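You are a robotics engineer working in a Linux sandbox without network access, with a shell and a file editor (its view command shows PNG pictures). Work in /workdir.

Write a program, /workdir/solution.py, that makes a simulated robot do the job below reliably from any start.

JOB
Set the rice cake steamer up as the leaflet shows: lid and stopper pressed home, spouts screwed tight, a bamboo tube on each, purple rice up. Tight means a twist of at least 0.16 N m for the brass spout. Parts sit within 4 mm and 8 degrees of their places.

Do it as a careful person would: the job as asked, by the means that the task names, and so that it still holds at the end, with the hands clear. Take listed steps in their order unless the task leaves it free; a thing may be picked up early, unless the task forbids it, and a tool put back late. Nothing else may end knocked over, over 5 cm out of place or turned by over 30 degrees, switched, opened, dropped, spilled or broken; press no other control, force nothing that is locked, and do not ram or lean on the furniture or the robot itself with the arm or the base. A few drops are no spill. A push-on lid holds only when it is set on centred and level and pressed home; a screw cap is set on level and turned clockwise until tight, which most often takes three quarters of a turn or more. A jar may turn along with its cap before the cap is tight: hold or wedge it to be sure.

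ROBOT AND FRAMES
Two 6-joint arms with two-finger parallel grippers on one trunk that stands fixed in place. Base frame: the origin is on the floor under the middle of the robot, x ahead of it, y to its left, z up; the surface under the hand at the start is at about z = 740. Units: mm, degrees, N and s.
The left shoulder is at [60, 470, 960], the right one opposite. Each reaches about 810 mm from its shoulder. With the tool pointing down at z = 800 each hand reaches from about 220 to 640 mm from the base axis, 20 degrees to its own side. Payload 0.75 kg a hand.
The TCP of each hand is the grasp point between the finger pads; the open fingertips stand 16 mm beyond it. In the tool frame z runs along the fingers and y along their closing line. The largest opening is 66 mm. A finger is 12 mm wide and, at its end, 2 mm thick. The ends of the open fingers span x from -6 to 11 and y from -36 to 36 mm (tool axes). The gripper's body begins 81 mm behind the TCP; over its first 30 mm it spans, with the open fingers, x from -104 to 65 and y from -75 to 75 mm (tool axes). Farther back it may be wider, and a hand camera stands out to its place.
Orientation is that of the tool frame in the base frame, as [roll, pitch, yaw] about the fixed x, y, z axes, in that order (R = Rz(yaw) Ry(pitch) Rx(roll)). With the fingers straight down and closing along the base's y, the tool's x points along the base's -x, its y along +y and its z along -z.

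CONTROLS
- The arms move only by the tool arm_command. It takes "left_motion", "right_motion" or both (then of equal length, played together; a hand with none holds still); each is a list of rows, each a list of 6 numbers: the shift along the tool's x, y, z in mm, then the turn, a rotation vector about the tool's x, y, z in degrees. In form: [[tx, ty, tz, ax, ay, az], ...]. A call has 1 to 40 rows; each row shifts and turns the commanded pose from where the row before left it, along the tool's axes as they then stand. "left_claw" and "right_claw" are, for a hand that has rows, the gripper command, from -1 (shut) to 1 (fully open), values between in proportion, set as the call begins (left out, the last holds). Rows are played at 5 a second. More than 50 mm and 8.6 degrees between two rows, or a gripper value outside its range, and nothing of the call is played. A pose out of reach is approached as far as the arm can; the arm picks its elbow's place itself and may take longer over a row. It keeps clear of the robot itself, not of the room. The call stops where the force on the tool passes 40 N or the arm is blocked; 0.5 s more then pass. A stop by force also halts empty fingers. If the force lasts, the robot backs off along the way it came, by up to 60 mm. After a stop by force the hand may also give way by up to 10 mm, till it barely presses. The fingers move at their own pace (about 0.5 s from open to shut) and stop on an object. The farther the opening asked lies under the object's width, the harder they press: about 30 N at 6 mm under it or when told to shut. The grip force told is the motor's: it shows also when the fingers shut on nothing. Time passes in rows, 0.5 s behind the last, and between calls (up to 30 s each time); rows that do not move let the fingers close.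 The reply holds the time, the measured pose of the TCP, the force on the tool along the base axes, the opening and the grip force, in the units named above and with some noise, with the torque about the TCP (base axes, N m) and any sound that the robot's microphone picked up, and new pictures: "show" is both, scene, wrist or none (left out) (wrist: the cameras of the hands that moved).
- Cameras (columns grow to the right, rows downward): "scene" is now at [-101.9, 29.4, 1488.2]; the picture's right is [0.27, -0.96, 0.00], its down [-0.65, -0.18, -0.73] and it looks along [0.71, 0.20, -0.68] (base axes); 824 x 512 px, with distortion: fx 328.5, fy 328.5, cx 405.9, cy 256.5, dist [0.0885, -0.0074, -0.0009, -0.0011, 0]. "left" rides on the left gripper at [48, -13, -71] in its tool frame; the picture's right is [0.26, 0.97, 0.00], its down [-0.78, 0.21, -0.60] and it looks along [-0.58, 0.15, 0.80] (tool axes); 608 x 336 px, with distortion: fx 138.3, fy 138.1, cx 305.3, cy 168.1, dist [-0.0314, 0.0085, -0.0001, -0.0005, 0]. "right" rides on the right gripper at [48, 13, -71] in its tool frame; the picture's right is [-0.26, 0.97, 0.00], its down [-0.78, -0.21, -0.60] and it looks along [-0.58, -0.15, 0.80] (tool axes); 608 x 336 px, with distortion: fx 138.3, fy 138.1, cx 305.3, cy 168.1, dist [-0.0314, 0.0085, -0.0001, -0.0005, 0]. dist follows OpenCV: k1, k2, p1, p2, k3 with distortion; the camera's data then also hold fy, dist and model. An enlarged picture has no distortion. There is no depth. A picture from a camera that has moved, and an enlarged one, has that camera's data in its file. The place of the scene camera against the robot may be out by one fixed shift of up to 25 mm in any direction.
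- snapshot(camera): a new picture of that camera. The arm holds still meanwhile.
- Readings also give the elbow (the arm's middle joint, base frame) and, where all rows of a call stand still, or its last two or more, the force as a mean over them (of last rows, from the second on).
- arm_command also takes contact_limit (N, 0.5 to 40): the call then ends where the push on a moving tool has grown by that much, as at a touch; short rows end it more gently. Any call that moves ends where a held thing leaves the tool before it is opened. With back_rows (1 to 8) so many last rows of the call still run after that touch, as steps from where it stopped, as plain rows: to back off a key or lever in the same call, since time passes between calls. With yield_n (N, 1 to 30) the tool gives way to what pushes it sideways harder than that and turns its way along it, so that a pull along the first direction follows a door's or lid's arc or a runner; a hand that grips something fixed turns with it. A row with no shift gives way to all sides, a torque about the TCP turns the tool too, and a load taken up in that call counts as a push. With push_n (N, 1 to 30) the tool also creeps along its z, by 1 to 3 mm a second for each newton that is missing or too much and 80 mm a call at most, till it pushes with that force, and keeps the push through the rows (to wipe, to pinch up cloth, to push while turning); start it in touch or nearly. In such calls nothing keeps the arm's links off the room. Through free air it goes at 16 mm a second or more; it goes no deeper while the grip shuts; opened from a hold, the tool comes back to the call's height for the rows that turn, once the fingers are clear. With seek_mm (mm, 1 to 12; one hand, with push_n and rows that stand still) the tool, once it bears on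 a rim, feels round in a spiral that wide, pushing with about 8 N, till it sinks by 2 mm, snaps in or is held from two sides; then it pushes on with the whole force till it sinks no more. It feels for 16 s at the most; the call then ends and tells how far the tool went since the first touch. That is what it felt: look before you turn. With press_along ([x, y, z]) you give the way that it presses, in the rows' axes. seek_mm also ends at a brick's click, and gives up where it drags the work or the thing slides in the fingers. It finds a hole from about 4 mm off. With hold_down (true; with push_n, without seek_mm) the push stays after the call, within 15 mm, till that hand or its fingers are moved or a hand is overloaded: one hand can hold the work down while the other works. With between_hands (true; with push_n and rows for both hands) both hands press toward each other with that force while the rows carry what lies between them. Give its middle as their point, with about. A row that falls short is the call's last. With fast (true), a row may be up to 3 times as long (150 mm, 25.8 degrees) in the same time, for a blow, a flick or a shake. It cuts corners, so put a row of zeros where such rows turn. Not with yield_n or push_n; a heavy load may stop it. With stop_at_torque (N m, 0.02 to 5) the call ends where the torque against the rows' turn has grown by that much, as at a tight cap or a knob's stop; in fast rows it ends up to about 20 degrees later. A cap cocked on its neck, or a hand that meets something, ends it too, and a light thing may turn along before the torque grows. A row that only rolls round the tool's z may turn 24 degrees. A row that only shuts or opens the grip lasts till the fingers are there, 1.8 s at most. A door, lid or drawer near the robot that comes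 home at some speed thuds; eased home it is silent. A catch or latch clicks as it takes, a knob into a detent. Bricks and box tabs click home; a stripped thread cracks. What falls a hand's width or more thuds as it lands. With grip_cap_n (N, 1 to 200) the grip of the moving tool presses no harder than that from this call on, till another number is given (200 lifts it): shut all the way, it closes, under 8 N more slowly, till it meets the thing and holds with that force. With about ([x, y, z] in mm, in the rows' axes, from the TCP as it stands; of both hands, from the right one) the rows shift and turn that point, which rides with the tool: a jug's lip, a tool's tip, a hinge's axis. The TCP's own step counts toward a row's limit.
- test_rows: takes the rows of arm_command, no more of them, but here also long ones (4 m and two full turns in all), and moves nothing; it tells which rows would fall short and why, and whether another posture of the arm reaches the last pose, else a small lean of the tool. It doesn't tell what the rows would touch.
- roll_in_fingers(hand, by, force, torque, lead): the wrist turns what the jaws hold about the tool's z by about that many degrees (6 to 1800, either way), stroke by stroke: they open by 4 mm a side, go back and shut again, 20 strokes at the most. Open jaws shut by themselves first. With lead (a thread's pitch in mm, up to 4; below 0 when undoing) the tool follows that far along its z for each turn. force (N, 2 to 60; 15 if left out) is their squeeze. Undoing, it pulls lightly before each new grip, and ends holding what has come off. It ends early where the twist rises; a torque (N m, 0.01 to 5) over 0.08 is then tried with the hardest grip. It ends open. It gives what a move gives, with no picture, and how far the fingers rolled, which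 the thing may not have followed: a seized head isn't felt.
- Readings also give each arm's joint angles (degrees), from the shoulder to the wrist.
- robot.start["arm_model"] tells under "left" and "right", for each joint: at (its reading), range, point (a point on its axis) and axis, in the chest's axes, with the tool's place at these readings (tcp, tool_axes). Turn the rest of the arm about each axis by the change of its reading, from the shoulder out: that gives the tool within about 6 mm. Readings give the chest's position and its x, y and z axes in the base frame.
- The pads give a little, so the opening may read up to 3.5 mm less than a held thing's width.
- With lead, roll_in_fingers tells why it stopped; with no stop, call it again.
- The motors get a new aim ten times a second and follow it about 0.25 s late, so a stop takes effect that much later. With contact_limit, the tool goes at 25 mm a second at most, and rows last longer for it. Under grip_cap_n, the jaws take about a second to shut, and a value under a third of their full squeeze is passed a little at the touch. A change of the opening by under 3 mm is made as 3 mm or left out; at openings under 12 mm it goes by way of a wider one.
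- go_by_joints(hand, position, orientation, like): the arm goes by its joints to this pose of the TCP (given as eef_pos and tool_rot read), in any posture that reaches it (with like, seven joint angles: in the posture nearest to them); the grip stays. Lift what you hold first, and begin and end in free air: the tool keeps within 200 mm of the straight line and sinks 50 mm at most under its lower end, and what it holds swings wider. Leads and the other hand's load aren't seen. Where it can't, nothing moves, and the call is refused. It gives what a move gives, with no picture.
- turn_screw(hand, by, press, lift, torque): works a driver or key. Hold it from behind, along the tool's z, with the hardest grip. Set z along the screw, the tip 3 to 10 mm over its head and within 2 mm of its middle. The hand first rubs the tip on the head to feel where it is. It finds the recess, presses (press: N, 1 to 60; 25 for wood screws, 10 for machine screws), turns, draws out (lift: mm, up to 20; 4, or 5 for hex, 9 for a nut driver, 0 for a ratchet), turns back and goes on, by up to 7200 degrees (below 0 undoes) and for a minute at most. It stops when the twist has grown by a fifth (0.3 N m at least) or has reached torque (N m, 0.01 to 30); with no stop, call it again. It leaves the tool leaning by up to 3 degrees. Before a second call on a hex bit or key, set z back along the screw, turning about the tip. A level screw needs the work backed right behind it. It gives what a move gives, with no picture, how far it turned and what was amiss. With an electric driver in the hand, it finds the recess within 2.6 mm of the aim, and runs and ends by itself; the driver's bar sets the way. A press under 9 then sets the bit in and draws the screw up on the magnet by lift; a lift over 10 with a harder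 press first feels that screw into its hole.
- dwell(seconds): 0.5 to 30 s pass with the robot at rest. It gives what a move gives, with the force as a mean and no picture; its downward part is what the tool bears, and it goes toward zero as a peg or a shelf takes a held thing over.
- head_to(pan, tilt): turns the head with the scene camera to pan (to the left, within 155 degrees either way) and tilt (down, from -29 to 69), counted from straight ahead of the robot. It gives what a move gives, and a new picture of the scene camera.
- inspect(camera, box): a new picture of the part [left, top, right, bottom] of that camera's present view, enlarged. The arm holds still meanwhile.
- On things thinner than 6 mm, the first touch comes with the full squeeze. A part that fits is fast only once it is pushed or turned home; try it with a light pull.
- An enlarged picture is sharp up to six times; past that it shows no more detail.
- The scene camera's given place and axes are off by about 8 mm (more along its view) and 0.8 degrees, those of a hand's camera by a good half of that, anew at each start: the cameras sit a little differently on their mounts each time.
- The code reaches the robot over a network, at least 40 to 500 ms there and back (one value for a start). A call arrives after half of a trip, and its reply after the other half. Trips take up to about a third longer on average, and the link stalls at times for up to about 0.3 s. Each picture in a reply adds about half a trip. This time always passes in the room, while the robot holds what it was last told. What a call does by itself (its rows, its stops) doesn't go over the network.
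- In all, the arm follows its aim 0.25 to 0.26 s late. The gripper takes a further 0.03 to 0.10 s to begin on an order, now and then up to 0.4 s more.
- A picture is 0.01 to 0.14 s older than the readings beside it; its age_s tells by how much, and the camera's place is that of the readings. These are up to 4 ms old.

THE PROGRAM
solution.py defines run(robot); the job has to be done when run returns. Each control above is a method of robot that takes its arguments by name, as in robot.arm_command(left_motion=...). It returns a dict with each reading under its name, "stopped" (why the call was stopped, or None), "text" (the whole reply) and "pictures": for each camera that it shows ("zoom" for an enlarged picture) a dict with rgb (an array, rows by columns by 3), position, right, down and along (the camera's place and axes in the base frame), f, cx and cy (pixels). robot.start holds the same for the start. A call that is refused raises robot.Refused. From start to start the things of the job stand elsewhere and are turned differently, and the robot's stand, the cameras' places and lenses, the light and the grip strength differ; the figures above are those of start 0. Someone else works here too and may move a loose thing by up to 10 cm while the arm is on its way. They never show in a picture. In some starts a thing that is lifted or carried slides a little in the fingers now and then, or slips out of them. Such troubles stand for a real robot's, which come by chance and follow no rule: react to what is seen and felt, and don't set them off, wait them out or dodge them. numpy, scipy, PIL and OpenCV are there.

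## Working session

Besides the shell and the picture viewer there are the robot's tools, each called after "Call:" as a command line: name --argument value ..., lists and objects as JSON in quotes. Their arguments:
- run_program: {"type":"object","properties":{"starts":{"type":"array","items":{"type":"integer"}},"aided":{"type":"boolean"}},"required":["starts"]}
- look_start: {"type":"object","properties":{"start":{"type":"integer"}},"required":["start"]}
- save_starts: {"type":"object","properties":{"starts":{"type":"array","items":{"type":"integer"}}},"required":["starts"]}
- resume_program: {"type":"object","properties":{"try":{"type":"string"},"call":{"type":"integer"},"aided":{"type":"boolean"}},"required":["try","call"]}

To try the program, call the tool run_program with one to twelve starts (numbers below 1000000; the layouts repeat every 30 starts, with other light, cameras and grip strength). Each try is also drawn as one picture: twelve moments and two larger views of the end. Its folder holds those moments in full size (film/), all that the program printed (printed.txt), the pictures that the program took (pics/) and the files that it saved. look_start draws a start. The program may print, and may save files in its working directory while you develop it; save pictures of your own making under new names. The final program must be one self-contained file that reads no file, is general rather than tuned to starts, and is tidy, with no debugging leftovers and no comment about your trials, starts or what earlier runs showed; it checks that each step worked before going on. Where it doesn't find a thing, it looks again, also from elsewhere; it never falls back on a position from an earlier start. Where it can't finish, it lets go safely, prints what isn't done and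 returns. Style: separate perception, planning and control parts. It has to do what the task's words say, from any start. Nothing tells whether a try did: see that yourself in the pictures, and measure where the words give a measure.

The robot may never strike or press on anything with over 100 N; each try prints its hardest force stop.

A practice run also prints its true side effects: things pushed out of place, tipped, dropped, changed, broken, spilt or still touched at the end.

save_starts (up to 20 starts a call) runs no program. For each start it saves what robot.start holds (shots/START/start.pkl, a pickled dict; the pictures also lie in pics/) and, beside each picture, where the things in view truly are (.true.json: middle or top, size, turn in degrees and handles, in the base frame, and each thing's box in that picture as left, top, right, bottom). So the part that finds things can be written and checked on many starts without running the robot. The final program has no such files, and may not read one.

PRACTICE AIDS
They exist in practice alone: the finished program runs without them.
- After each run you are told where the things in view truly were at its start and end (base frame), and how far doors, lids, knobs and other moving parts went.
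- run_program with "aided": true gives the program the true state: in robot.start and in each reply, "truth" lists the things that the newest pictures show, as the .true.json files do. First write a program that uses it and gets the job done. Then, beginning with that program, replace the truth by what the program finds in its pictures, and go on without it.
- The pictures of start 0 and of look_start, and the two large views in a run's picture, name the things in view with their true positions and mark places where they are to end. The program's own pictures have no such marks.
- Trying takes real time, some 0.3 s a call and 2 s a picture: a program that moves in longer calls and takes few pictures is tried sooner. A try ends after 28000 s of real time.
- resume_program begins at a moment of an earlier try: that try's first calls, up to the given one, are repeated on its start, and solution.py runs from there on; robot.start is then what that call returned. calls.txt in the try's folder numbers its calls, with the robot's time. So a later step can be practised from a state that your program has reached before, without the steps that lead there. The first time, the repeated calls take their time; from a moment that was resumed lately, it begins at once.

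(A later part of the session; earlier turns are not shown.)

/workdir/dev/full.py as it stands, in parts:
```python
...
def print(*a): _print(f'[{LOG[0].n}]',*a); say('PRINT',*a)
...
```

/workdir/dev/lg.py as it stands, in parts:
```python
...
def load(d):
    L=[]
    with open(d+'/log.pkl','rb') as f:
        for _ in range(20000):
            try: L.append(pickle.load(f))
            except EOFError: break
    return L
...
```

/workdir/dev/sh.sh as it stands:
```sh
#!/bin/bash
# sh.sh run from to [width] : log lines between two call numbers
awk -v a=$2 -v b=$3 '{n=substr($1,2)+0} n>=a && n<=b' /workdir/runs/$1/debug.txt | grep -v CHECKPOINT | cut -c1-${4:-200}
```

```bash
cd /workdir; dev/sh.sh 029_start75 752 785 200 | grep -E "match|STOCK" | cut -c1-260; ls runs/029_start75 | grep -E "m07[5-8]"; ls runs/029_start75/pics | grep -E "^0?7[5-8]" | head -30; cat dev/mont.py; cat dev/tools.py | head -120
```

```text
[759 1585s]    match blue tray:0.83/123 d[-0.4  0.8 -1.   0.1 -0.1 -0.1]
[759 1585s]    match green tray:0.82/152 d[-0.5 -0.2  0.6 -0.  -0.1  0. ]
[759 1585s]    match boiler:0.65/274 d[-0.  -0.2  0.1  0.1 -0.1 -0.1] lid:0.68/230 d[ 0.2  0.3 -0.   0.   0.4 -0.1] tube:0.84/186 d[-0.   0.1  0.2  0.   0.1 -0.1] tube:0.80/199 d[-0.3  0.1  0.8  0.1  
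[759 1585s]    match leaflet:0.86/48 d[-1.3 -0.2  1.4 -0.  -0.1  0.1]
[759 1585s]    match tube:0.47/103 d[-16.6  -0.5  13.8  -0.3  -0.3   0. ]
[759 1585s]    match tube:0.64/72 d[ 13.9  -3.5 -11.3  -2.   -0.1  -0. ]
[759 1585s]    match tube:0.38/83 d[-25.6   2.1  21.6  -0.6   0.4   0. ]
[759 1585s]    match tube:0.48/83 d[-13.9   1.9  11.8   2.   -0.1   0. ]
[759 1585s]    match tube:0.61/48 d[-3.   1.1  2.8 -2.2 -0.  -0. ]
[759 1585s]    match tube:0.47/100 d[-3.8 -0.2  2.5 -0.7 -0.5 -0. ]
[759 1585s]    match tube:0.57/52 d[-8.   1.5  7.4 -1.4 -0.1  0.1]
[759 1585s]    match tube:0.43/58 d[ 8.2  5.4 -7.4  1.5 -0.  -0.1]
[759 1585s]    match tube:0.47/103 d[-16.6  -0.5  13.8  -0.3  -0.3   0. ]
[759 1585s]    match tube:0.64/72 d[ 13.9  -3.5 -11.3  -2.   -0.1  -0. ]
[759 1585s]    match tube:0.38/83 d[-25.6   2.1  21.6  -0.6   0.4   0. ]
[759 1585s]    match tube:0.48/83 d[-13.9   1.9  11.8   2.   -0.1   0. ]
[759 1585s]    match tube:0.61/48 d[-3.   1.1  2.8 -2.2 -0.  -0. ]
[759 1585s]    match tube:0.47/100 d[-3.8 -0.2  2.5 -0.7 -0.5 -0. ]
[759 1585s]    match tube:0.57/52 d[-8.   1.5  7.4 -1.4 -0.1  0.1]
[759 1585s]    match tube:0.43/58 d[ 8.2  5.4 -7.4  1.5 -0.  -0.1]
[761 1601s]    match boiler:0.47/67 d[ 1.5 -0.8  1.9  0.1 -0.1 -0. ] lid:0.62/76 d[-1.3 -0.3  1.6 -0.3  0.5 -0. ] tube:0.71/39 d[-1.   0.4  1.2 -0.   0.2 -0. ] spout:0.88/17 d[-2.4 -2.8  0.3 -0.1  0.8
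[761 1601s]    match tube:0.01/95 d[-1.6  1.1 -0.7 -0.   0.3 -0. ]
[761 1601s]    match tube:0.29/61 d[ 2.   2.1  0.  -0.3 -0.6 -0. ]
[761 1601s]    match tube:0.21/71 d[ 0.6  6.3  0.3  0.9  1.  -0. ]
[761 1601s]    match tube:0.01/95 d[-1.6  1.1 -0.7 -0.   0.3 -0. ]
[761 1601s]    match tube:0.29/61 d[ 2.   2.1  0.  -0.3 -0.6 -0. ]
[761 1601s]    match tube:0.21/71 d[ 0.6  6.3  0.3  0.9  1.  -0. ]
[761 1601s]    match tube:0.01/95 d[-1.6  1.1 -0.7 -0.   0.3 -0. ]
[761 1601s]    match tube:0.26/83 d[ 3.3  3.8 -0.2  1.  -3.8 -0. ]
[761 1601s]    match tube:0.21/110 d[-8.2 11.8  5.  11.8  6.2 -0.1]
[761 1601s]    match tube:0.33/72 d[-7.1  7.7 -0.2  5.1  5.2 -0. ]
[761 1601s]    match tube:0.01/95 d[-1.6  1.1 -0.7 -0.   0.3 -0. ]
[761 1601s]    match tube:0.26/83 d[ 3.3  3.8 -0.2  1.  -3.8 -0. ]
[761 1601s]    match tube:0.21/110 d[-8.2 11.8  5.  11.8  6.2 -0.1]
[761 1601s]    match tube:0.33/72 d[-7.1  7.7 -0.2  5.1  5.2 -0. ]
[763 1613s]    match boiler:0.64/96 d[-0.7  0.9 -0.5 -0.1  0.1  0. ]
[765 1618s]    match blue tray:0.90/38 d[ 0.8 -0.7  0.4 -0.2 -0.  -0.1] boiler:0.56/157 d[ 0.4 -1.1  1.2 -0.5  0.6 -0.1] lid:0.75/39 d[-1.3 -0.8  0.8  0.2  0.1 -0. ]
[768 1628s]    match green tray:0.87/41 d[-0.6  2.2  0.4  0.2  0.1 -0.1]
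[768 1628s]    match tube:0.29/92 d[ 0.6 -0.7  0.3 -0.6 -0.4  0. ]
[768 1628s]    match tube:0.27/103 d[-6.6  0.3  2.5 -0.1 -1.   0. ]
[768 1628s]    match tube:0.29/92 d[ 0.6 -0.7  0.3 -0.6 -0.4  0. ]
[768 1628s]    match tube:0.27/103 d[-6.6  0.3  2.5 -0.1 -1.   0. ]
[768 1628s]    match tube:0.70/108 d[ 2.  -3.9  1.2 -6.1 -4.9  0. ]
[768 1628s]    match tube:0.45/112 d[-5.9 -6.3  1.1 -2.5  1.8  0. ]
[768 1628s]    match tube:0.82/109 d[ -6.9 -11.   -9.   -5.7   3.6  -0. ]
[768 1628s]    match tube:0.52/105 d[ 6.6 -5.   0.2 -4.3 -4.9  0. ]
[768 1628s]    match tube:0.47/106 d[ 6.3  6.8 -0.3  7.6 -3.2 -0. ]
[768 1628s]    match tube:0.51/99 d[-0.8 11.8  0.4 10.3  1.3  0. ]
[768 1628s]    match tube:0.75/94 d[ 5.7  9.   1.9  7.1 -7.5 -0.1]
[768 1628s] STOCK blu[429,272,745]l0 gre[448,-303,750]l1 boi[362,36,792]l1 lid[362,36,857]l0F lea[654,-71,873]l1 tub[403,-267,764]l83 tub[417,38,938]l0F tub[332,82,938]l0F spo[332,82,870]l0F spo[336,-
[770 1640s]    match tube:0.60/117 d[-2.5  1.2  0.7  2.1  1.  -0.1]
[773 1645s]    match tube:0.55/150 d[-2.9  1.8  0.6  1.1  1.2 -0. ]
[775 1649s]    match tube:0.52/93 d[-0.3  0.2 -0.4  0.4  0.6  0. ]
[779 1656s]    match tube:0.62/84 d[-1.1  0.2 -0.6  0.2  0.6  0.1]
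[781 1661s]    match lid:0.72/86 d[ 0.1  0.6 -0.5 -0.1 -0.2  0.1] tube:0.48/89 d[-0.2 -0.8 -0.7 -0.3  0.1 -0.2] tube:0.87/38 d[ 0.1  0.  -0.  -0.2  0.2  0. ] spout:0.32/32 d[0.1 0.3 0.3 0.2 0.1 0.2] s
[783 1667s]    match tube:0.65/83 d[-0.1  0.5  0.6  0.2  0.1  0.1]
[784 1667s]    match lid:0.65/233 d[ 0.5 -0.  -0.6  0.3  0.3  0. ] boiler:0.63/379 d[ 0.1  1.  -1.2  0.4 -0.2  0. ] tube:0.59/183 d[-1.9 -0.7  1.3 -0.2  0.7 -0. ] tube:0.82/140 d[-0.6  1.1  1.   0.2  
m0759.png
m0761.png
m0763.png
m0765.png
m0768.png
m0770.png
m0773.png
m0775.png
m0779.png
m0781.png
m0783.png
m0784.png
m0786.png
m0787.png
077_left.json
077_left.png
758_zoom.json
758_zoom.png
761_zoom.json
761_zoom.png
763_zoom.json
763_zoom.png
765_zoom.json
765_zoom.png
769_right.json
769_right.png
770_right.json
770_right.png
772_zoom.json
772_zoom.png
774_zoom.json
774_zoom.png
775_zoom.json
775_zoom.png
777_right.json
777_right.png
778_zoom.json
778_zoom.png
import sys,numpy as np
from PIL import Image,ImageDraw
def mont(files,out,cols=3,w=550):
    ims=[]
    for f in files:
        im=Image.open(f).convert('RGB') if isinstance(f,str) else Image.fromarray(f)
        im=im.resize((w,int(im.height*w/im.width)),Image.LANCZOS)
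        if isinstance(f,str): ImageDraw.Draw(im).text((3,3),f.split('/')[-1],fill=(255,255,0))
        ims.append(im)
    h=max(i.height for i in ims); rows=(len(ims)+cols-1)//cols
    M=Image.new('RGB',(w*cols,h*rows))
    for k,i in enumerate(ims): M.paste(i,((k%cols)*w,(k//cols)*h))
    M.save(out)
if __name__=='__main__':
    mont(sys.argv[3:],'/workdir/viz/m.png',int(sys.argv[1]),int(sys.argv[2]))

# ---------------------------------------------------------------- development only
import pickle, time, traceback
np.set_printoptions(precision=2, suppress=True, linewidth=200)
class Log:
    def __init__(s,robot):
        s.r=robot; s.n=0; s.Refused=robot.Refused; s.start=robot.start; s.truth={}; s.t=0; s.add('start',{},robot.start)
    def add(s,n,kw,r):
        d={k:v for k,v in r.items() if k!='pictures'}
        d['pictures']={k:{a:b for a,b in v.items() if a!='rgb'} for k,v in (r.get('pictures') or {}).items()}
        if r.get('truth') and r.get('pictures'): s.truth=r['truth']
        s.t=r.get('t',s.t)
        with open('log.pkl','ab') as f: pickle.dump((n,kw,d),f)
        if 'left_eef_pos' in r:
            e=extra(r)
            if e: say('   reply:',e[:300])
    def __getattr__(s,n):
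        def f(**kw):
            r=getattr(s.r,n)(**kw); s.n+=1; s.add(n,kw,r); return r
        return f
LOG=[None]
def extra(r):
    ks=('t:','left_','right_','chest','head pan','left joints','right joints','stops so far')
    return ' | '.join(l for l in r['text'].split('\n') if l and not l.startswith(ks))
def say(*a):
    with open('debug.txt','a') as f: f.write(' '.join(map(str,[f'[{LOG[0].n} {LOG[0].t:.0f}s]' if LOG[0] else '',*a]))+'\n')
NAMES={'steamer boiler':(BOILER,52.5),'steamer lid':(LID,20),'cork stopper':(CORK,14.5),'brass spout':(SPOUT,20),'bamboo tube':(TUBE,75),'green tray':(GREEN_TRAY,11),'blue tray':(BLUE_TRAY,7)}
def truth_pose(o):
    k,h=NAMES[o['name']]; return k,shift(*o['centre'])@rz(o['yaw'])@ry(o['tilt'] if o['tilt']>3 else 0)@shift(z=-h)
def versus(world,things=None):
    out=[]
    for t in things or world.things:
        c=[o for o in LOG[0].truth if o['name'] in NAMES and NAMES[o['name']][0] is t.kind]
        if c:
            o=min(c,key=lambda o:norm(np.array(o['centre'])-t.middle)); out.append(f"{t.kind.name} true {o['centre']} y{o['yaw']:.0f} t{o['tilt']} err {np.round(t.middle-o['centre'],1)} lean {lean(t.pose):.1f} y{bearing(t.pose[:3,0]):.0f}")
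    say('   vs',' | '.join(out))
_Match=Match
PICS=[True]
class Match(_Match):
    def __init__(s,view,kinds,poses,spread,blockers):
        super().__init__(view,kinds,poses,spread,blockers)
        say('   match',' '.join(f"{k.name}:{sc:.2f}/{len(o)} d{np.round(s.steps[6*i:6*i+6],1)}" for i,(k,sc,o) in enumerate(zip(kinds,s.scores,s.outlines))))
        if PICS[0]:
            im=(255*(view.rgb/255)**.75).astype(np.uint8)
            for i,o in enumerate(s.outlines):
                if len(o):
                    for T,c in ((poses[i],(255,80,255)),(s.pose(i),(0,255,255) if s.scores[i]>kinds[i].good_fit else (255,0,0))):
                        for u,v in np.round(o.at(T)[0]).astype(int):
                            if 0<=u<im.shape[1] and 0<=v<im.shape[0]: im[v,u]=c
            cv2.putText(im,' '.join(f'{k.name}:{x:.2f}' for k,x in zip(kinds,s.scores)),(2,im.shape[0]-4),0,.45,(255,255,0))
            cv2.imwrite(f'm{LOG[0].n:04d}.png',im[...,::-1])
def state(arm,label='',T=None):
    h=arm.hand; e='' if T is None else f'err {np.round(h.pose[:3,3]-T[:3,3],1)} {np.round(to_step(h.pose@inv(T))[3:],1)}'
    say(label,arm.side[0],np.round(h.pose[:3,3],1),e,'F',arm.reading('force'),'T',arm.reading('ft_torque'),'gap',h.gap,arm.reading('grip_force'))
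_follow=Arm.follow
def follow(s,path,*a,**k):
    try: _follow(s,path,*a,**k)
    finally: state(s,' follow',s.hand.pose_at(path[-1]))
Arm.follow=follow
_press=Arm.press
def press(s,force):
    r=_press(s,force); state(s,f' press {force}'); return r
Arm.press=press
class _P(pickle.Pickler):
    def persistent_id(s,o):
        if isinstance(o,Log): return 'robot'
        if isinstance(o,type) and globals().get(o.__name__) is o: return 'g:'+o.__name__
        if isinstance(o,Kind):
            for n,v in globals().items():
                if v is o: return 'g:'+n
    def reducer_override(s,o):
        c=type(o)
        if globals().get(c.__name__) is c and c.__module__==Log.__module__ and not isinstance(o,BaseException): return (object.__new__,(c,),o.__dict__)
        return NotImplemented
class _U(pickle.Unpickler):
    def persistent_load(s,i): return LOG[0] if i=='robot' else globals()[i[2:]]
def checkpoint(name,obj):
    with open(f'ck_{name}_{LOG[0].n}.pkl','wb') as f: _P(f).dump(obj)
    say('CHECKPOINT',name)
def restore(robot,path):
    LOG[0]=Log(robot); LOG[0].n=int(path.rsplit('_',1)[1][:-4])
    with open('/workdir/runs/'+path,'rb') as f: return _U(f).load()
```

```bash
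cd /workdir; R=runs/029_start75; timeout 60 python3 dev/mont.py 3 520 $R/m0759.png $R/m0768.png $R/m0770.png $R/m0773.png $R/m0779.png $R/m0787.png
```

```text
(no output)
```

View /workdir/viz/m.png

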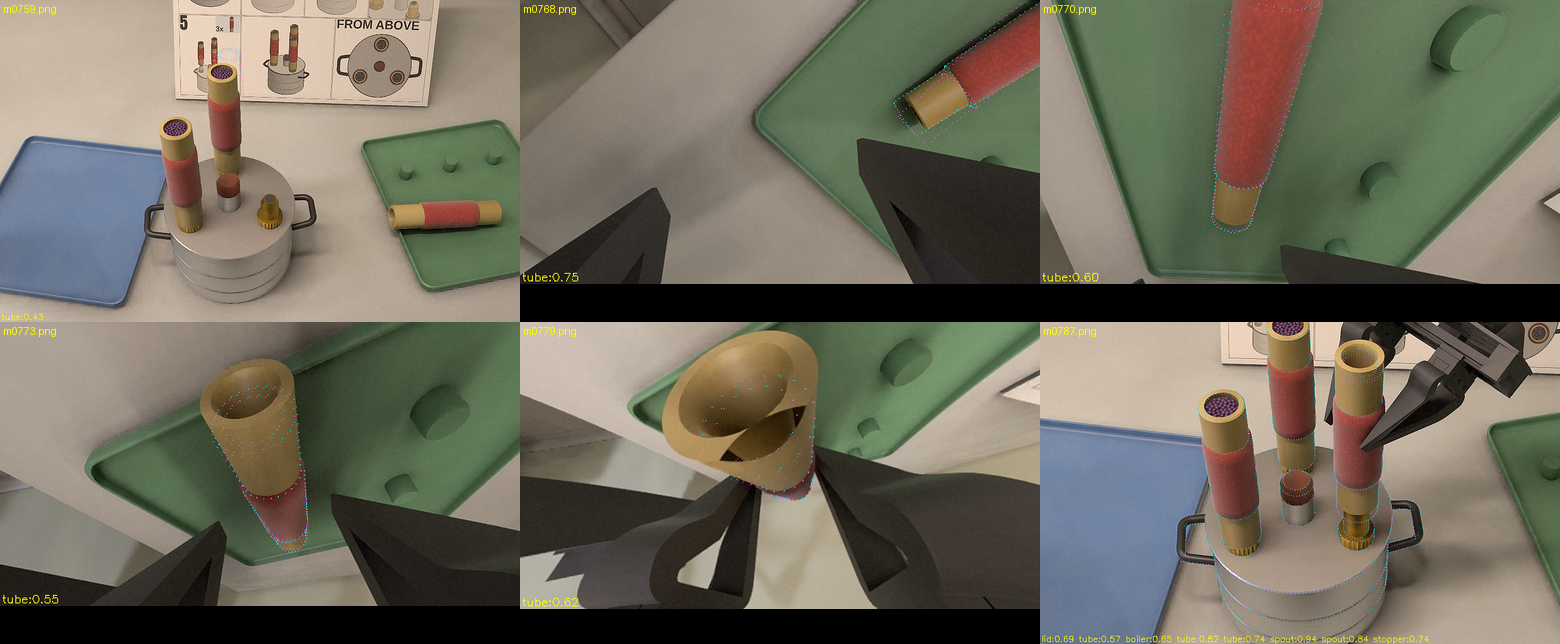

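```bash
cd /workdir; grep -E "PRINT|INJECT" runs/029_start68/debug.txt | cut -c1-200; dev/sh.sh 029_start68 535 600 330 | grep -v match | grep -E "STOCK|TAKE|PRINT|vs|follow" | cut -c1-330 | head -50
```

```text
[37 109s] INJECT {('spout', 3): 0.6041328614280519, ('tube', 1): 0.012783446934739175, ('stopper', 1): 0.4162171249522908}
[222 484s] PRINT Setback: injected drop of the spout at [ 415. -133.  877.]
[528 1143s] PRINT Setback: injected drop of the stopper at [501. 193. 888.]
[568 1254s] PRINT Setback: the stopper is not where it was
[571 1261s] PRINT Setback: no free path for the right arm
[573 1273s] PRINT Setback: no free path for the right arm
[575 1284s] PRINT Setback: no free path for the right arm
[578 1296s] PRINT Setback: no free path for the right arm
[707 1760s] PRINT Setback: the stopper does not go in
[773 2034s] PRINT Setback: the lid is not where it was
[791 2126s] PRINT Setback: the lid is not to be seen
[803 2148s] PRINT Setback: the lid is not to be seen
[819 2188s] PRINT Setback: the stopper is not where it was
[820 2201s] PRINT Not done: stopper, 0 of 1 fitted.
[820 2201s] PRINT Not done: tube, 0 of 3 fitted.
[536 1168s]  follow r [ 419.2 -130.4  939.8] err [-1.  -1.2 -0.1] [-0.6  0.1 -0.2] F [-0.2 -0.6  0.5] T [-0.04  0.01  0.  ] gap 34.9 0.2
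[537 1168s] STOCK blu[441,282,747]l0 gre[477,-304,750]l0 boi[385,78,792]l0 lid[385,79,857]l0F lea[651,34,872]l1 tub[533,-229,819]l0 tub[581,-363,819]l0 tub[478,-375,819]l0 spo[429,111,870]l0F spo[391,24,869]l0F spo[334,101,870]l0F sto[548,-26,754]l95
[538 1185s]  follow r [ 287.8 -446.  1061.4] err [-2.3  3.7  1.2] [ 0.1 -0.3  0.1] F [-0.6  0.7 -0.3] T [ 0.   -0.03  0.01] gap 34.9 0.0
[538 1185s] TAKE right stopper [548.29 -26.46 753.55] cost 6.7 pitch 115 roll 1 h 19 aux True
[539 1198s]  follow r [ 546.6 -106.1  876.2] err [ 1.6 -0.8  3.9] [ 0.2 -0.2 -0.2] F [-0.5 -0.9  0.3] T [ 0.   -0.04 -0.02] gap 38.9 0.1
[541 1198s]    vs stopper true [544.0, -26.0, 754.0] y-32 t62 err [ 3.4 -1.2  0.3] lean 97.3 y-129
[542 1204s]  follow r [538.8 -41.6 813.1] err [ 1.6 -1.5  4.1] [ 0.1 -0.2 -0.1] F [-5.3 -3.9 -0.1] T [ 0.07 -0.06  0.02] gap 38.9 0.1
[543 1205s]  follow r [538.7 -40.8 810.5] err [ 1.5 -0.7  1.5] [-0.  -0.1 -0.1] F [-5.3 -4.3 -0.9] T [ 0.04 -0.07  0.04] gap 38.9 0.0
[545 1205s]    vs stopper true [544.0, -26.0, 754.0] y-32 t62 err [ 3.3 -1.4  0.4] lean 97.5 y-129
[546 1211s]  follow r [542.  -35.5 785.3] err [ 0.1 -1.3 -0. ] [-0.1  0.2 -0.1] F [-2.6 -2.3  1. ] T [-0.03  0.01 -0.02] gap 38.9 0.1
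[548 1211s]    vs stopper true [544.0, -26.0, 754.0] y-32 t62 err [ 3.3 -1.5  0.5] lean 97.5 y-129
[549 1216s]  follow r [546.5 -30.1 760.6] err [-0.1 -1.7 -1. ] [-0.3  0.   0.1] F [-0.7 -1.6  0. ] T [-0.07  0.05 -0.01] gap 38.9 0.1
[550 1218s]  follow r [548.1 -26.7 767. ] err [1.5 1.7 5.4] [ 0.2 -0.3 -0.3] F [-6.1 -6.   0.2] T [ 0.07 -0.03  0.  ] gap 38.9 0.0
[551 1219s]  follow r [550.3 -30.6 762.3] err [ 3.7 -2.3  0.7] [ 0.3 -0.3  0. ] F [-1.  -0.1 -1. ] T [ 0.03 -0.09 -0.02] gap 38.9 0.0
[552 1220s]  follow r [547.8 -29.5 761.2] err [ 1.2 -1.1 -0.4] [ 0.1 -0.   0.1] F [-3.3 -2.8 -0.1] T [ 0.04 -0.06  0.02] gap 38.9 0.0
[553 1222s]  follow r [546.9 -28.6 762.6] err [ 0.3 -0.2  1. ] [ 0.  -0.   0.1] F [ 0.  -0.1  0.5] T [-0.08  0.03 -0.01] gap 38.9 0.0
[555 1226s]  follow r [547.3 -31.4 794.6] err [-0.7 -1.8 -7.9] [-0.5  0.5 -0.4] F [ 0.1 -0.1 -1.2] T [-0.01 -0.03  0.03] gap 26.5 27.2
[557 1226s]    vs stopper true [546.0, -30.0, 786.0] y-33 t61 err [ 0.4 -2.9  6.1] lean 111.8 y-128
[558 1241s]  follow r [ 404.2 -307.9  780.9] err [-0.3 -2.1 -1.9] [-0.1  0.1 -0.7] F [-1.8 -2.3 -0.3] T [ 0.03 -0.03  0.  ] gap 26.5 27.2
[561 1241s]    vs stopper true [391.0, -318.0, 771.0] y145 t78 err [13.4 10.6 10.4] lean 116.0 y53
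[562 1247s]  follow r [ 409.6 -301.2  776.2] err [ 4.9  4.5 11.4] [ 1.6 -0.5  0.6] F [-6.9 -3.6 14.2] T [ 1.5  -0.85  0.34] gap 26.5 27.1
[566 1254s]  follow r [ 432.6 -267.7  806.6] err [-0.3  1.  -1.1] [ 0.3 -0.   0.1] F [-3.9 -3.5  0.2] T [ 0.09 -0.07  0.04] gap 39.5 0.0
[568 1254s] PRINT Setback: the stopper is not where it was
[571 1261s]  follow r [ 446.7 -247.2  826. ] err [-1.4  0.9 -1. ] [0.6 0.1 0.5] F [-2.4 -2.2  1.4] T [ 0.01  0.   -0.01] gap 39.5 0.1
[571 1261s] PRINT Setback: no free path for the right arm
[573 1273s] PRINT Setback: no free path for the right arm
[575 1284s] PRINT Setback: no free path for the right arm
[578 1296s]  follow r [ 448.3 -241.1  828.1] err [-3.7 -0.5 -3.1] [0.4 0.1 0.4] F [-6.1 -4.7  1.6] T [ 0.05 -0.09  0.02] gap 39.5 0.0
[578 1296s] PRINT Setback: no free path for the right arm
[581 1309s]  follow r [ 443.2 -233.9  824. ] err [-5.3  1.5 -4.4] [-0.2 -0.   0.5] F [-5.7 -3.6  3.5] T [ 0.19 -0.49  0.  ] gap 39.5 0.1
[582 1321s]  follow r [ 292.5 -450.2 1056.9] err [ 2.2 -0.4 -3.1] [-0.2  0.6  0.7] F [ 0.5 -0.1  1.2] T [ 0.01 -0.01  0.01] gap 39.5 0.1
[586 1356s]  follow r [ 513.7 -235.   986.1] err [-4.9  3.8 -8.3] [-0.2  0.8  1.1] F [-4.1 -1.4 -1.2] T [ 0.05 -0.08  0.01] gap 39.5 0.1
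[588 1382s]  follow r [ 328.2 -256.4  982.6] err [-2.9  0.9 -5.2] [-0.1  0.6  0.7] F [-0.9 -0.6 -0.6] T [ 0.06 -0.09 -0.01] gap 39.5 0.1
[590 1409s]  follow r [ 585.9 -296.3  966.2] err [-1.7 -0.1 -7.6] [-0.2  0.6  0.4] F [5.7 2.4 1.3] T [-0.07  0.11  0.05] gap 39.5 0.0
[592 1436s]  follow r [ 413.9 -225.   969. ] err [-1.9  1.2 -4.9] [-0.3  0.5  0.1] F [0.9 0.7 0.2] T [-0.06 -0.03  0.  ] gap 39.5 0.2
[594 1456s]  follow r [ 568.4 -395.3  965.1] err [-0.9 -1.8 -4.9] [-0.3  0.5  0.4] F [ 0.2 -0.4  0.2] T [-0.06  0.03  0.02] gap 39.5 0.1
[596 1480s]  follow r [ 533.3 -318.2  972.2] err [-1.3  1.7 -1.6] [0.1 0.1 0.1] F [2.3 1.5 0.1] T [ 0.   -0.01 -0.01] gap 39.5 0.1
[598 1512s]  follow r [ 289.8 -450.4 1063.5] err [ 0.  -0.4  3.2] [-0.  -0.3  0.3] F [-0.1 -0.2  0.9] T [0.   0.09 0.01] gap 39.5 0.0
[599 1516s]  follow l [453.9 252.1 968.1] err [-2.   0.6 -1.9] [0.1 0.6 0.1] F [-2.9  1.8 -1.9] T [-0.04 -0.07  0.02] gap 42.2 0.1
```

```bash
cd /workdir; R=runs/029_start68; ls $R | grep -E "^m05[2-7]" | tr '\n' ' '; timeout 60 python3 dev/mont.py 3 520 $R/m0537.png $R/m0541.png $R/m0545.png $R/m0548.png $R/m0557.png $R/m0561.png; dev/sh.sh 029_start68 528 562 250 | grep match | grep stopper | cut -c1-200 | tail -32
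```

```text
m0520.png m0525.png m0535.png m0537.png m0540.png m0541.png m0544.png m0545.png m0547.png m0548.png m0556.png m0557.png m0559.png m0560.png m0561.png m0567.png m0568.png [537 1168s]    match stopper:0.30/72 d[-3.5  0.9 -1.1  0.4  0.8 -0. ]
[537 1168s]    match stopper:0.54/66 d[-0.4 -2.6 -0.4  0.2 -0.6 -0. ]
[537 1168s]    match stopper:0.54/68 d[ 1.6  1.7 -0.  -0.1 -0.5 -0. ]
[537 1168s]    match stopper:0.47/70 d[-2.  -1.5  0.6  1.2 -1.6 -0.1]
[537 1168s]    match stopper:0.30/72 d[-3.5  0.9 -1.1  0.4  0.8 -0. ]
[537 1168s]    match stopper:0.54/66 d[-0.4 -2.6 -0.4  0.2 -0.6 -0. ]
[537 1168s]    match stopper:0.66/68 d[ 0.2 -4.5  2.8 -9.9  6.6 -0. ]
[537 1168s]    match stopper:0.54/68 d[ 1.6  1.7 -0.  -0.1 -0.5 -0. ]
[537 1168s]    match stopper:0.47/70 d[-2.  -1.5  0.6  1.2 -1.6 -0.1]
[537 1168s]    match stopper:0.46/69 d[-6.7  0.3  4.   3.3 -4.5 -0.1]
[537 1168s]    match stopper:0.58/64 d[-3.4 -2.7 -4.  -0.5  0.5 -0.1]
[537 1168s]    match stopper:0.43/69 d[-5.7 -5.  -2.6 -5.5  4.9 -0. ]
[537 1168s]    match stopper:0.52/67 d[ 1.4  0.  -0.2  0.1 -1.1  0. ]
[537 1168s]    match stopper:0.54/66 d[-0.4 -2.6 -0.4  0.2 -0.6 -0. ]
[537 1168s]    match stopper:0.66/68 d[ 0.2 -4.5  2.8 -9.9  6.6 -0. ]
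[537 1168s]    match stopper:0.54/68 d[ 1.6  1.7 -0.  -0.1 -0.5 -0. ]
[537 1168s]    match stopper:0.47/70 d[-2.  -1.5  0.6  1.2 -1.6 -0.1]
[537 1168s]    match stopper:0.46/69 d[-6.7  0.3  4.   3.3 -4.5 -0.1]
[537 1168s]    match stopper:0.58/64 d[-3.4 -2.7 -4.  -0.5  0.5 -0.1]
[537 1168s]    match stopper:0.43/69 d[-5.7 -5.  -2.6 -5.5  4.9 -0. ]
[537 1168s]    match stopper:0.52/67 d[ 1.4  0.  -0.2  0.1 -1.1  0. ]
[540 1198s]    match stopper:0.33/151 d[-2.7  2.  -2.8 -0.3  3.6  0.2]
[541 1198s]    match stopper:0.53/115 d[ 0.8 -0.8  0.1  2.3  2.5  0. ] lid:0.69/256 d[1.  0.3 0.4 0.2 0.  0. ] tube:0.83/82 d[-0.3 -0.   0.1  0.   0.  -0. ] spout:0.86/151 d[-0.3 -1.4 -2.1  0.1 -0.1 -
[544 1205s]    match stopper:0.26/204 d[ 6.  -1.   3.4 -0.2 -0.4 -0.1]
[545 1205s]    match stopper:0.51/96 d[ 1.1 -1.   0.8  0.7  0.3  0. ] lid:0.70/255 d[ 0.7  0.2  0.3  0.2  0.1 -0. ] tube:0.80/87 d[-0.3  0.2  0.3  0.1  0.   0. ] spout:0.86/176 d[-0.2 -1.3 -1.6  0.   
[547 1211s]    match stopper:0.25/189 d[-0.5  1.8 -1.8 -0.1  2.2  0.1]
[548 1211s]    match stopper:0.51/54 d[ 0.6 -0.8  0.3 -0.9  0.2 -0. ] lid:0.70/255 d[ 0.6  0.1  0.3  0.2  0.1 -0. ] tube:0.80/69 d[-0.3  0.   0.2 -0.   0.1  0. ] spout:0.85/151 d[-0.2 -1.1 -1.3  0.2  
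[556 1226s]    match stopper:0.41/155 d[-7.6 -0.3 -3.5 -0.1 12.3  0.7]
[557 1226s]    match stopper:0.46/83 d[-9.  -0.3 -3.2 -0.2 13.6 -0.1]
[559 1241s]    match stopper:0.40/151 d[ 2.1 -0.1  0.   0.  -0.  -0. ]
[560 1241s]    match stopper:0.18/83 d[-0.8  0.3  5.5  0.4 37.4  0. ]
[561 1241s]    match stopper:0.55/31 d[-9.5 -1.   1.1 -0.6 21.   0. ]
```

View /workdir/viz/m.png

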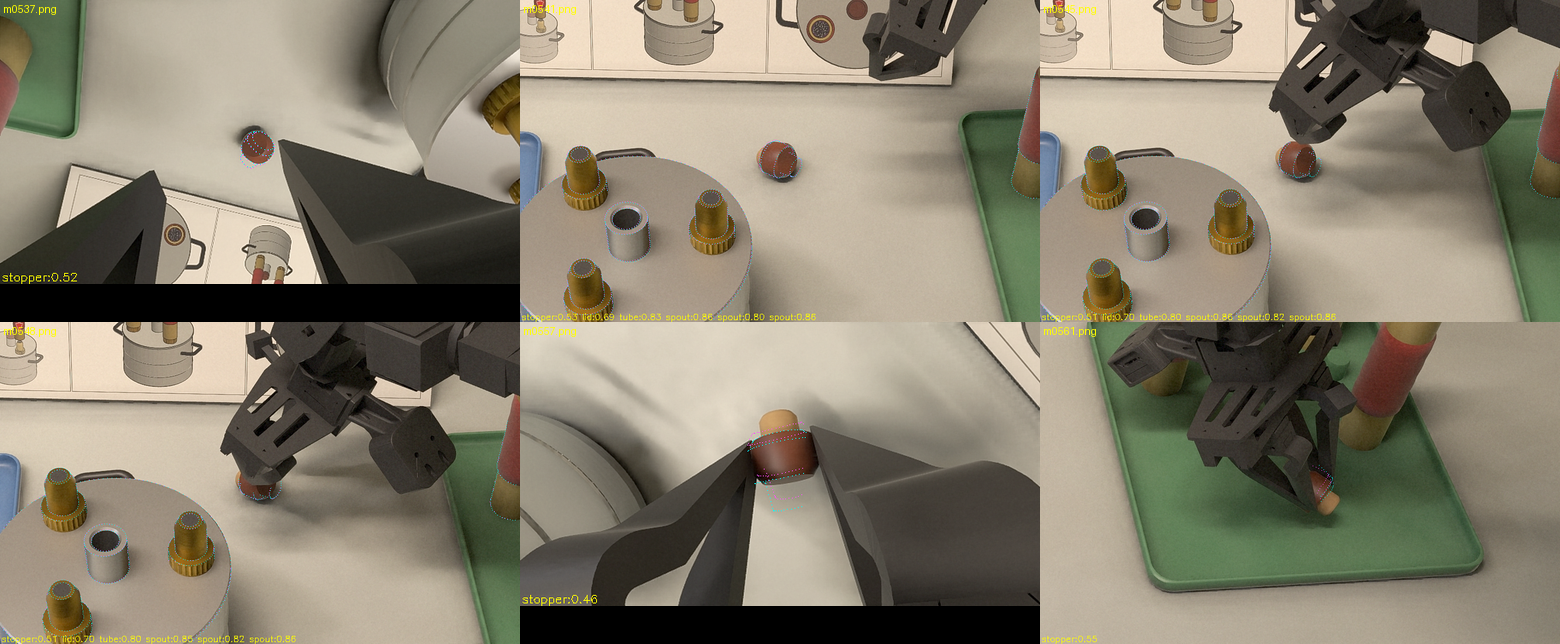

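```bash
cd /workdir; for d in runs/02[0-8]_* runs/01[5-9]_*; do [ -f $d/debug.txt ] && echo "$(basename $d) n=$(grep -c TOOK $d/debug.txt) $(awk '/ TAKE /{k=$5;n++} /PRINT Setback/{ $1="";$2="";$3="";$4=""; printf "{%s#%d:%s} ", k,n,substr($0,5,70)}' $d/debug.txt | sed 's/the left arm was stopped: stopped in row//; s/the right arm was stopped: stopped in row//' | cut -c1-260)"; done | grep -v "n=0" | awk '{print substr($0,1,260)}' | grep "{" ; ls -d runs/02[0-8]_* runs/01[5-9]_* | wc -l
```

```text
023_start32 n=14 {spout#5:no free path for the right arm} {tube#12:the tube does not go in} 
023_start34 n=16 {lid#1:the lid did not snap home} {stopper#12:the stopper did not snap home} {stopper#13:the stopper did not snap home} {stopper#14:the stopper did not snap home} {stopper#15:the stopper did not snap home} {stopper#16:the stopper did not snap 
023_start37 n=12 {tube#11:the tube does not go in} {tube#12:no free path for the right arm} {tube#12:no free path for the right arm} {tube#12:no free path for the right arm} {tube#12:no free path for the right arm} 
023_start41 n=13 {spout#8: 9 (left hand): the held thing} 
023_start42 n=6 {spout#5:no free path for the right arm} {spout#6:no free path for the right arm} {spout#7:no free path for the right arm} {spout#8:no free path for the right arm} {spout#9:no free path for the right arm} {spout#11:no free path for the right ar
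023_start44 n=13 {tube#13:no free path for the right arm} {tube#13:no free path for the right arm} {tube#13:no free path for the right arm} {tube#13:no free path for the right arm} {tube#13:no free path for the right arm} {tube#13:no free path for the right ar
023_start45 n=15 {lid#1: 8 (left hand): the held thing} {spout#10:the spout is not as it was in the fingers} {stopper#12:the stopper did not snap home} {stopper#13:the stopper did not snap home} {tube#15:no free path for the right arm} {tube#15:no free path fo
023_start48 n=4 {spout#5:the fingers closed to 20 mm on the spout} {spout#6:the fingers closed to 20 mm on the spout} {spout#7:the fingers closed to 20 mm on the spout} {spout#8:the fingers closed to 20 mm on the spout} {spout#9:the fingers closed to 20 mm on 
025_start34 n=15 {spout#3:the spout is not where it was} {spout#4:the spout is not where it was} 
025_start42 n=14 {spout#4:out of the left arm's reach} {spout#7:the spout is not where it was} 
025_start44 n=15 {spout#4:the spout is not where it was} 
025_start48 n=4 {lid#2: 28 (left hand): the held thin} {spout#5:the fingers closed to 20 mm on the spout} {spout#6:the fingers closed to 20 mm on the spout} {spout#7:the fingers closed to 20 mm on the spout} {spout#8:the fingers closed to 20 mm on the spout} {
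026_start38 n=14 {spout#4: 4 (left hand): the held thing} {spout#8: 25 (right hand): the held th} 
026_start48 n=15 {spout#5: 12 (right hand): the held th} {spout#6:the spout is not where it was} 
027_start30 n=6 {spout#7:the fingers closed to 0 mm on the spout} {spout#8:the spout is not where it was} {spout#9:the spout is not where it was} {spout#10:the spout is not where it was} {spout#11:the spout is not where it was} {spout#12:the spout is not where
027_start36 n=14 {spout#7:the spout cannot be placed as it is held} 
027_start46 n=12 {tube#12:there is no way to take the tube} {tube#12:there is no way to take the tube} {tube#12:there is no way to take the tube} {tube#12:there is no way to take the tube} {tube#12:there is no way to take the tube} {tube#12:there is no way to 
028_start30 n=14 {spout#6:the spout is not as it was in the fingers} {spout#7: 8 (right hand): the held thi} 
42
```

```bash
cd /workdir; grep -E "PRINT|INJECT" runs/029_start72/debug.txt runs/029_start64/debug.txt -h| cut -c1-160;  grep STOCK runs/029_start72/debug.txt | tail -2 | cut -c1-400; ls runs/029_start64/film | head -20
```

```text
[42 137s] INJECT {('spout', 1): 0.9178437390927758, ('tube', 2): 0.5484151659585109, ('stopper', 1): 0.46642143875943043}
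[98 258s] PRINT Setback: injected drop of the spout at [377.  79. 890.]
[427 961s] PRINT Setback: the spout is not where it was
[577 1318s] PRINT Setback: injected drop of the stopper at [536. 187. 920.]
[584 1326s] PRINT Setback: there is no way to take the stopper
[589 1360s] PRINT Setback: there is no way to take the stopper
[594 1393s] PRINT Setback: there is no way to take the stopper
[599 1426s] PRINT Setback: there is no way to take the stopper
[604 1460s] PRINT Setback: there is no way to take the stopper
[609 1493s] PRINT Setback: there is no way to take the stopper
[614 1526s] PRINT Setback: there is no way to take the stopper
[619 1560s] PRINT Setback: there is no way to take the stopper
[621 1593s] PRINT Not done: stopper, 0 of 1 fitted.
[621 1593s] PRINT Not done: tube, 0 of 3 fitted.
[38 114s] INJECT {('spout', 2): 0.9710095589174932, ('tube', 3): 0.5472962319773674, ('lid', 1): 0.6660549247614285}
[41 123s] PRINT Setback: injected drop of the lid at [450.  92. 893.]
[51 132s] PRINT Setback: the lid is not to be seen
[59 144s] PRINT Setback: the lid is not to be seen
[67 156s] PRINT Setback: the lid is not to be seen
[75 170s] PRINT Setback: the lid is not to be seen
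[83 183s] PRINT Setback: the lid is not to be seen
[90 197s] PRINT Setback: the lid is not to be seen
[98 207s] PRINT Setback: the lid is not to be seen
[106 221s] PRINT Setback: the lid is not to be seen
[114 232s] PRINT Setback: the lid is not to be seen
[122 245s] PRINT Setback: the lid is not to be seen
[124 258s] PRINT Not done: lid, 0 of 1 fitted.
[124 258s] PRINT Not done: spout, 0 of 3 fitted.
[124 258s] PRINT Not done: stopper, 0 of 1 fitted.
[124 258s] PRINT Not done: tube, 0 of 3 fitted.
[614 1526s] STOCK blu[479,334,745]l0 gre[498,-284,750]l0 boi[425,94,793]l1 lid[426,94,858]l0F lea[712,100,872]l1 tub[409,-259,819]l0 tub[380,-125,815]l0 tub[565,-220,819]l0 spo[481,101,870]l1F spo[392,137,871]l0F sto[621,-146,754]l178 spo[405,43,870]l0F
[619 1560s] STOCK blu[479,334,745]l0 gre[498,-284,750]l0 boi[425,94,793]l1 lid[426,94,858]l0F lea[712,100,872]l1 tub[409,-259,819]l0 tub[380,-125,815]l0 tub[565,-219,819]l0 spo[481,101,870]l1F spo[392,137,871]l0F sto[621,-146,754]l178 spo[405,43,870]l0F
00_0s.png
01_14s.png
02_32s.png
03_68s.png
04_90s.png
05_110s.png
06_132s.png
07_148s.png
08_170s.png
09_188s.png
10_225s.png
11_258s.png
```

```bash
cd /workdir; timeout 60 python3 dev/mont.py 2 760 runs/029_start64/film/11_258s.png $(ls runs/029_start72/film/* | tail -1); timeout 60 python3 - <<'E'
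import pickle
for r in ('029_start72','029_start64','029_start68'):
    f=open(f'/workdir/runs/{r}/log.pkl','rb'); seen=None;n=0
    for i in range(2000):
        try: c,kw,d=pickle.load(f)
        except EOFError: break
        for o in d.get('truth') or []:
            if o['name']==('steamer lid' if '64' in r else 'cork stopper'):
                s=(o['centre'],o['tilt'],o['yaw'])
                if s!=seen and (i>530 or '64' in r) and n<40: print(r,i,s); n+=1
                seen=s
E
```

```text
029_start72 572 ([601.0, 318.0, 759.0], 0, 36.0)
029_start72 573 ([600.0, 318.0, 796.0], 0, 36.0)
029_start72 575 ([538.0, 183.0, 917.0], 7, 26.0)
029_start72 576 ([622.0, -150.0, 755.0], 177, 150.0)
029_start72 577 ([620.0, -150.0, 754.0], 180, -178.0)
029_start64 0 ([375.0, 322.0, 765.0], 1, -26.0)
029_start64 36 ([375.0, 323.0, 765.0], 1, -26.0)
029_start64 37 ([373.0, 323.0, 800.0], 1, -26.0)
029_start64 39 ([450.0, 92.0, 894.0], 3, 17.0)
029_start64 40 ([450.0, 102.0, 819.0], 66, 4.0)
029_start68 551 ([547.0, -28.0, 753.0], 62, -33.0)
029_start68 554 ([546.0, -28.0, 753.0], 62, -33.0)
029_start68 555 ([545.0, -30.0, 785.0], 61, -33.0)
029_start68 557 ([546.0, -30.0, 786.0], 61, -33.0)
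029_start68 558 ([391.0, -318.0, 771.0], 78, 145.0)
029_start68 562 ([394.0, -314.0, 770.0], 97, 142.0)
029_start68 563 ([394.0, -314.0, 771.0], 98, 142.0)
029_start68 565 ([388.0, -322.0, 758.0], 62, 150.0)
029_start68 571 ([389.0, -321.0, 758.0], 62, 149.0)
029_start68 581 ([390.0, -319.0, 758.0], 62, 149.0)
029_start68 582 ([391.0, -318.0, 758.0], 62, 150.0)
029_start68 618 ([392.0, -319.0, 757.0], 62, 149.0)
029_start68 619 ([391.0, -319.0, 797.0], 62, 150.0)
029_start68 623 ([394.0, -35.0, 897.0], 17, -155.0)
029_start68 625 ([374.0, 80.0, 912.0], 42, -149.0)
029_start68 629 ([375.0, 79.0, 893.0], 38, -147.0)
029_start68 631 ([375.0, 79.0, 894.0], 38, -147.0)
029_start68 632 ([376.0, 79.0, 893.0], 37, -147.0)
029_start68 634 ([377.0, 77.0, 891.0], 37, -147.0)
029_start68 635 ([378.0, 78.0, 891.0], 37, -147.0)
029_start68 636 ([380.0, 80.0, 893.0], 38, -147.0)
029_start68 638 ([378.0, 79.0, 892.0], 38, -147.0)
029_start68 639 ([378.0, 79.0, 892.0], 38, -148.0)
029_start68 640 ([378.0, 79.0, 892.0], 38, -147.0)
029_start68 641 ([378.0, 78.0, 892.0], 38, -148.0)
029_start68 642 ([375.0, 76.0, 892.0], 58, -153.0)
029_start68 643 ([374.0, 77.0, 893.0], 58, -153.0)
029_start68 644 ([374.0, 77.0, 891.0], 58, -153.0)
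029_start68 646 ([374.0, 77.0, 891.0], 59, -153.0)
029_start68 647 ([370.0, 78.0, 891.0], 63, -156.0)
029_start68 648 ([369.0, 79.0, 891.0], 63, -156.0)
029_start68 651 ([365.0, 80.0, 917.0], 64, -155.0)
029_start68 652 ([366.0, 80.0, 917.0], 63, -156.0)
029_start68 653 ([366.0, 80.0, 916.0], 63, -156.0)
029_start68 655 ([373.0, 83.0, 895.0], 70, -158.0)
029_start68 658 ([375.0, 84.0, 897.0], 70, -158.0)
029_start68 659 ([374.0, 82.0, 895.0], 69, -158.0)
029_start68 660 ([376.0, 82.0, 895.0], 69, -158.0)
029_start68 665 ([378.0, 82.0, 895.0], 69, -158.0)
029_start68 666 ([378.0, 82.0, 889.0], 69, -158.0)
```

View /workdir/viz/m.png

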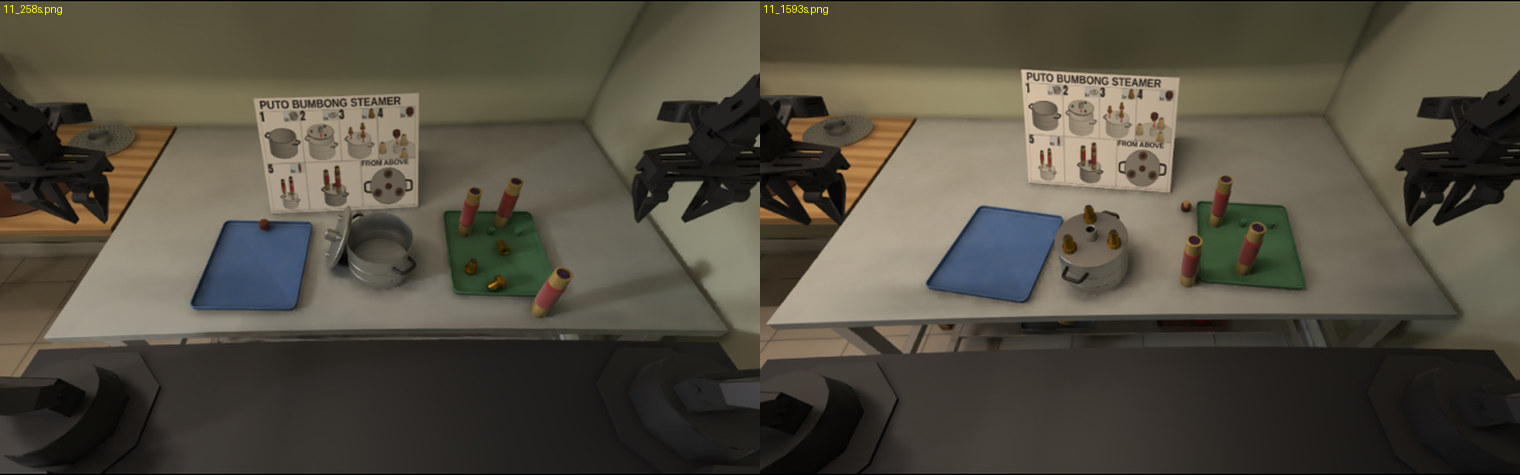

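```bash
cd /workdir; cp -r src src_bak029; sed -n 1,140p src/30_belief.py
```

```text
# ====================================================================== perception
# Every pose (things, cameras, the arms' true postures) is a frame in one tree, and
# one Kalman filter holds the errors of them all. Each picture in which known edges
# are found therefore corrects the things and the robot's calibration alike.

class Belief:
    def __init__(self):
        self.cov, self.owners = np.zeros((0, 0)), []

    def add(self, owner, sigma):
        first = len(self.cov)
        self.cov = np.pad(self.cov, (0, len(sigma)))
        index = slice(first, len(self.cov))
        self.cov[index, index] = np.diag(np.square(sigma))
        self.owners.append(owner)
        return index

    def fade(self, index, keep, cov):
        """Keeps a share of what is known about some errors and adds new doubt."""
        self.cov[index, :] *= keep
        self.cov[:, index] *= keep
        self.cov[index, index] += cov

    def update(self, G, noise, information, pull):
        """Takes in a measurement of G @ errors + noise, given in information form."""
        spread = G @ self.cov @ G.T + noise
        gain = self.cov @ G.T @ inv(np.eye(len(G)) + information @ spread)
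        self.cov -= gain @ information @ G @ self.cov
        self.cov = (self.cov + self.cov.T) / 2
        step = gain @ pull
        for owner in self.owners:
            owner.correct(step[owner.index])


class Frame:
    """A pose relative to a parent frame, with doubt along and about its own axes."""

    def __init__(self, belief, T, sigma, parent=None):
        self.belief, self.T, self.parent = belief, T, parent
        self.index = belief.add(self, sigma)

    @property
    def pose(self):
        return self.T if self.parent is None else self.parent.pose @ self.T

    def correct(self, step):
        self.T = self.T @ from_step(step)

    def jacobian(self):
        """How each error of the belief moves this frame."""
        J = np.zeros((6, len(self.belief.cov))) if self.parent is None else self.parent.jacobian()
        J[:, self.index] += adjoint(self.pose)
        return J


class Posture:
    """Where the joints truly put the hand: the readings, plus offsets and sag under gravity."""

    def __init__(self, belief, side):
        self.belief, self.side, self.q = belief, side, np.zeros(6)
        self.errors = np.zeros(15)      # place of the shoulder, joint offsets, sag per N m
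        self.index = belief.add(self, [4, 4, 4, 1.5, 1.5, 1.5, 3, 3, 4, 0, 0.1, 0.2, 0.8, 0.8, 0.8])

    def deviation(self, q):
        return self.errors[3:9] + self.errors[9:] * gravity_torques(self.side, q)

    @property
    def base(self):
        return shift(*self.errors[:3])

    @property
    def pose(self):
        return self.base @ tool_pose(self.side, self.q + self.deviation(self.q))

    def correct(self, step):
        self.errors = self.errors + step

    def jacobian(self):
        frames = joint_frames(self.side, self.q + self.deviation(self.q))
        joints = np.array([adjoint(self.base @ T)[:, 3 + axis] for T, axis in zip(frames, JOINT_AXES)]).T
        J = np.zeros((6, len(self.belief.cov)))
        J[:, self.index] = np.c_[np.eye(6, 3), joints, joints * gravity_torques(self.side, self.q)]
        return J


class Hand:
    """What is known of one arm and its gripper."""
    SLACK = np.array([0.6, 0.6, 0.6, 0.15, 0.15, 0.2])      # what no calibration explains

    def __init__(self, belief, side, start):
        self.belief, self.side, self.gap, self.held = belief, side, FULL_GAP, None
        self.posture = Posture(belief, side)
        self.tool = Frame(belief, np.eye(4), self.SLACK, self.posture)
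        mount = inv(read_pose(start, side)) @ camera_pose(start["pictures"][side])
        mount[:3, 3] = [48, -12.7 * SIDES[side], -70.8]
        self.camera = Frame(belief, mount, [5, 4, 6.5, 0.4, 0.4, 0.4], self.tool)
        self.fingers = Thing(belief, None, np.eye(4), np.zeros(6), self.tool)
        self.note(read_pose(start, side), FULL_GAP)

    @property
    def pose(self):
        return self.tool.pose

    @property
    def joints(self):
        """The true joint angles."""
        return self.posture.q + self.posture.deviation(self.posture.q)

    def note(self, reading, gap):
        q = solve_joints(self.side, reading)
        keep = np.exp(-norm(q - self.posture.q) / 30)
        self.belief.fade(self.tool.index, keep, np.diag((1 - keep ** 2) * self.SLACK ** 2))
        self.tool.T = from_step(keep * to_step(self.tool.T))
        self.posture.q, self.gap = q, gap
        self.fingers.kind = Kind("fingers", 0, 30, [Rod(*edge) for edge in finger_edges(gap)])

    def joints_for(self, T):
        """True joint angles that bring the tool to a pose."""
        return solve_joints(self.side, inv(self.posture.base) @ T @ inv(self.tool.T))

    def pose_at(self, joints):
        return self.posture.base @ tool_pose(self.side, joints) @ self.tool.T

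    def balls(self, joints, gap=None, limbs=True):
        """Centres and radii of balls that cover the arm, with the fingers if a gap is given."""
        local = palm_balls(self.side) if gap is None else np.vstack([palm_balls(self.side), finger_balls(gap)])
        frames = [self.posture.base @ T for T in joint_frames(self.side, joints)]
        centres, radii = apply(frames[-1] @ self.tool.T, local[:, :3]), local[:, 3]
        if not limbs:
            return centres, radii
        limb_centres, limb_radii = limb_balls(frames)
        return np.concatenate([centres, limb_centres], -2), np.r_[radii, limb_radii]

    def hides(self, points, eye, grow=1.0):
        centres, radii = self.balls(self.joints)
        d, c = (eye - points)[:, None], centres - points[:, None]
        along = np.clip((c * d).sum(-1) / (d * d).sum(-1), 0, 1)
        hidden = ((norm(c - along[..., None] * d) < radii + grow) & (norm(centres - eye) > radii + 20)).any(1)
        local, eye = apply(inv(self.pose), points), apply(inv(self.pose), [eye])[0]
```

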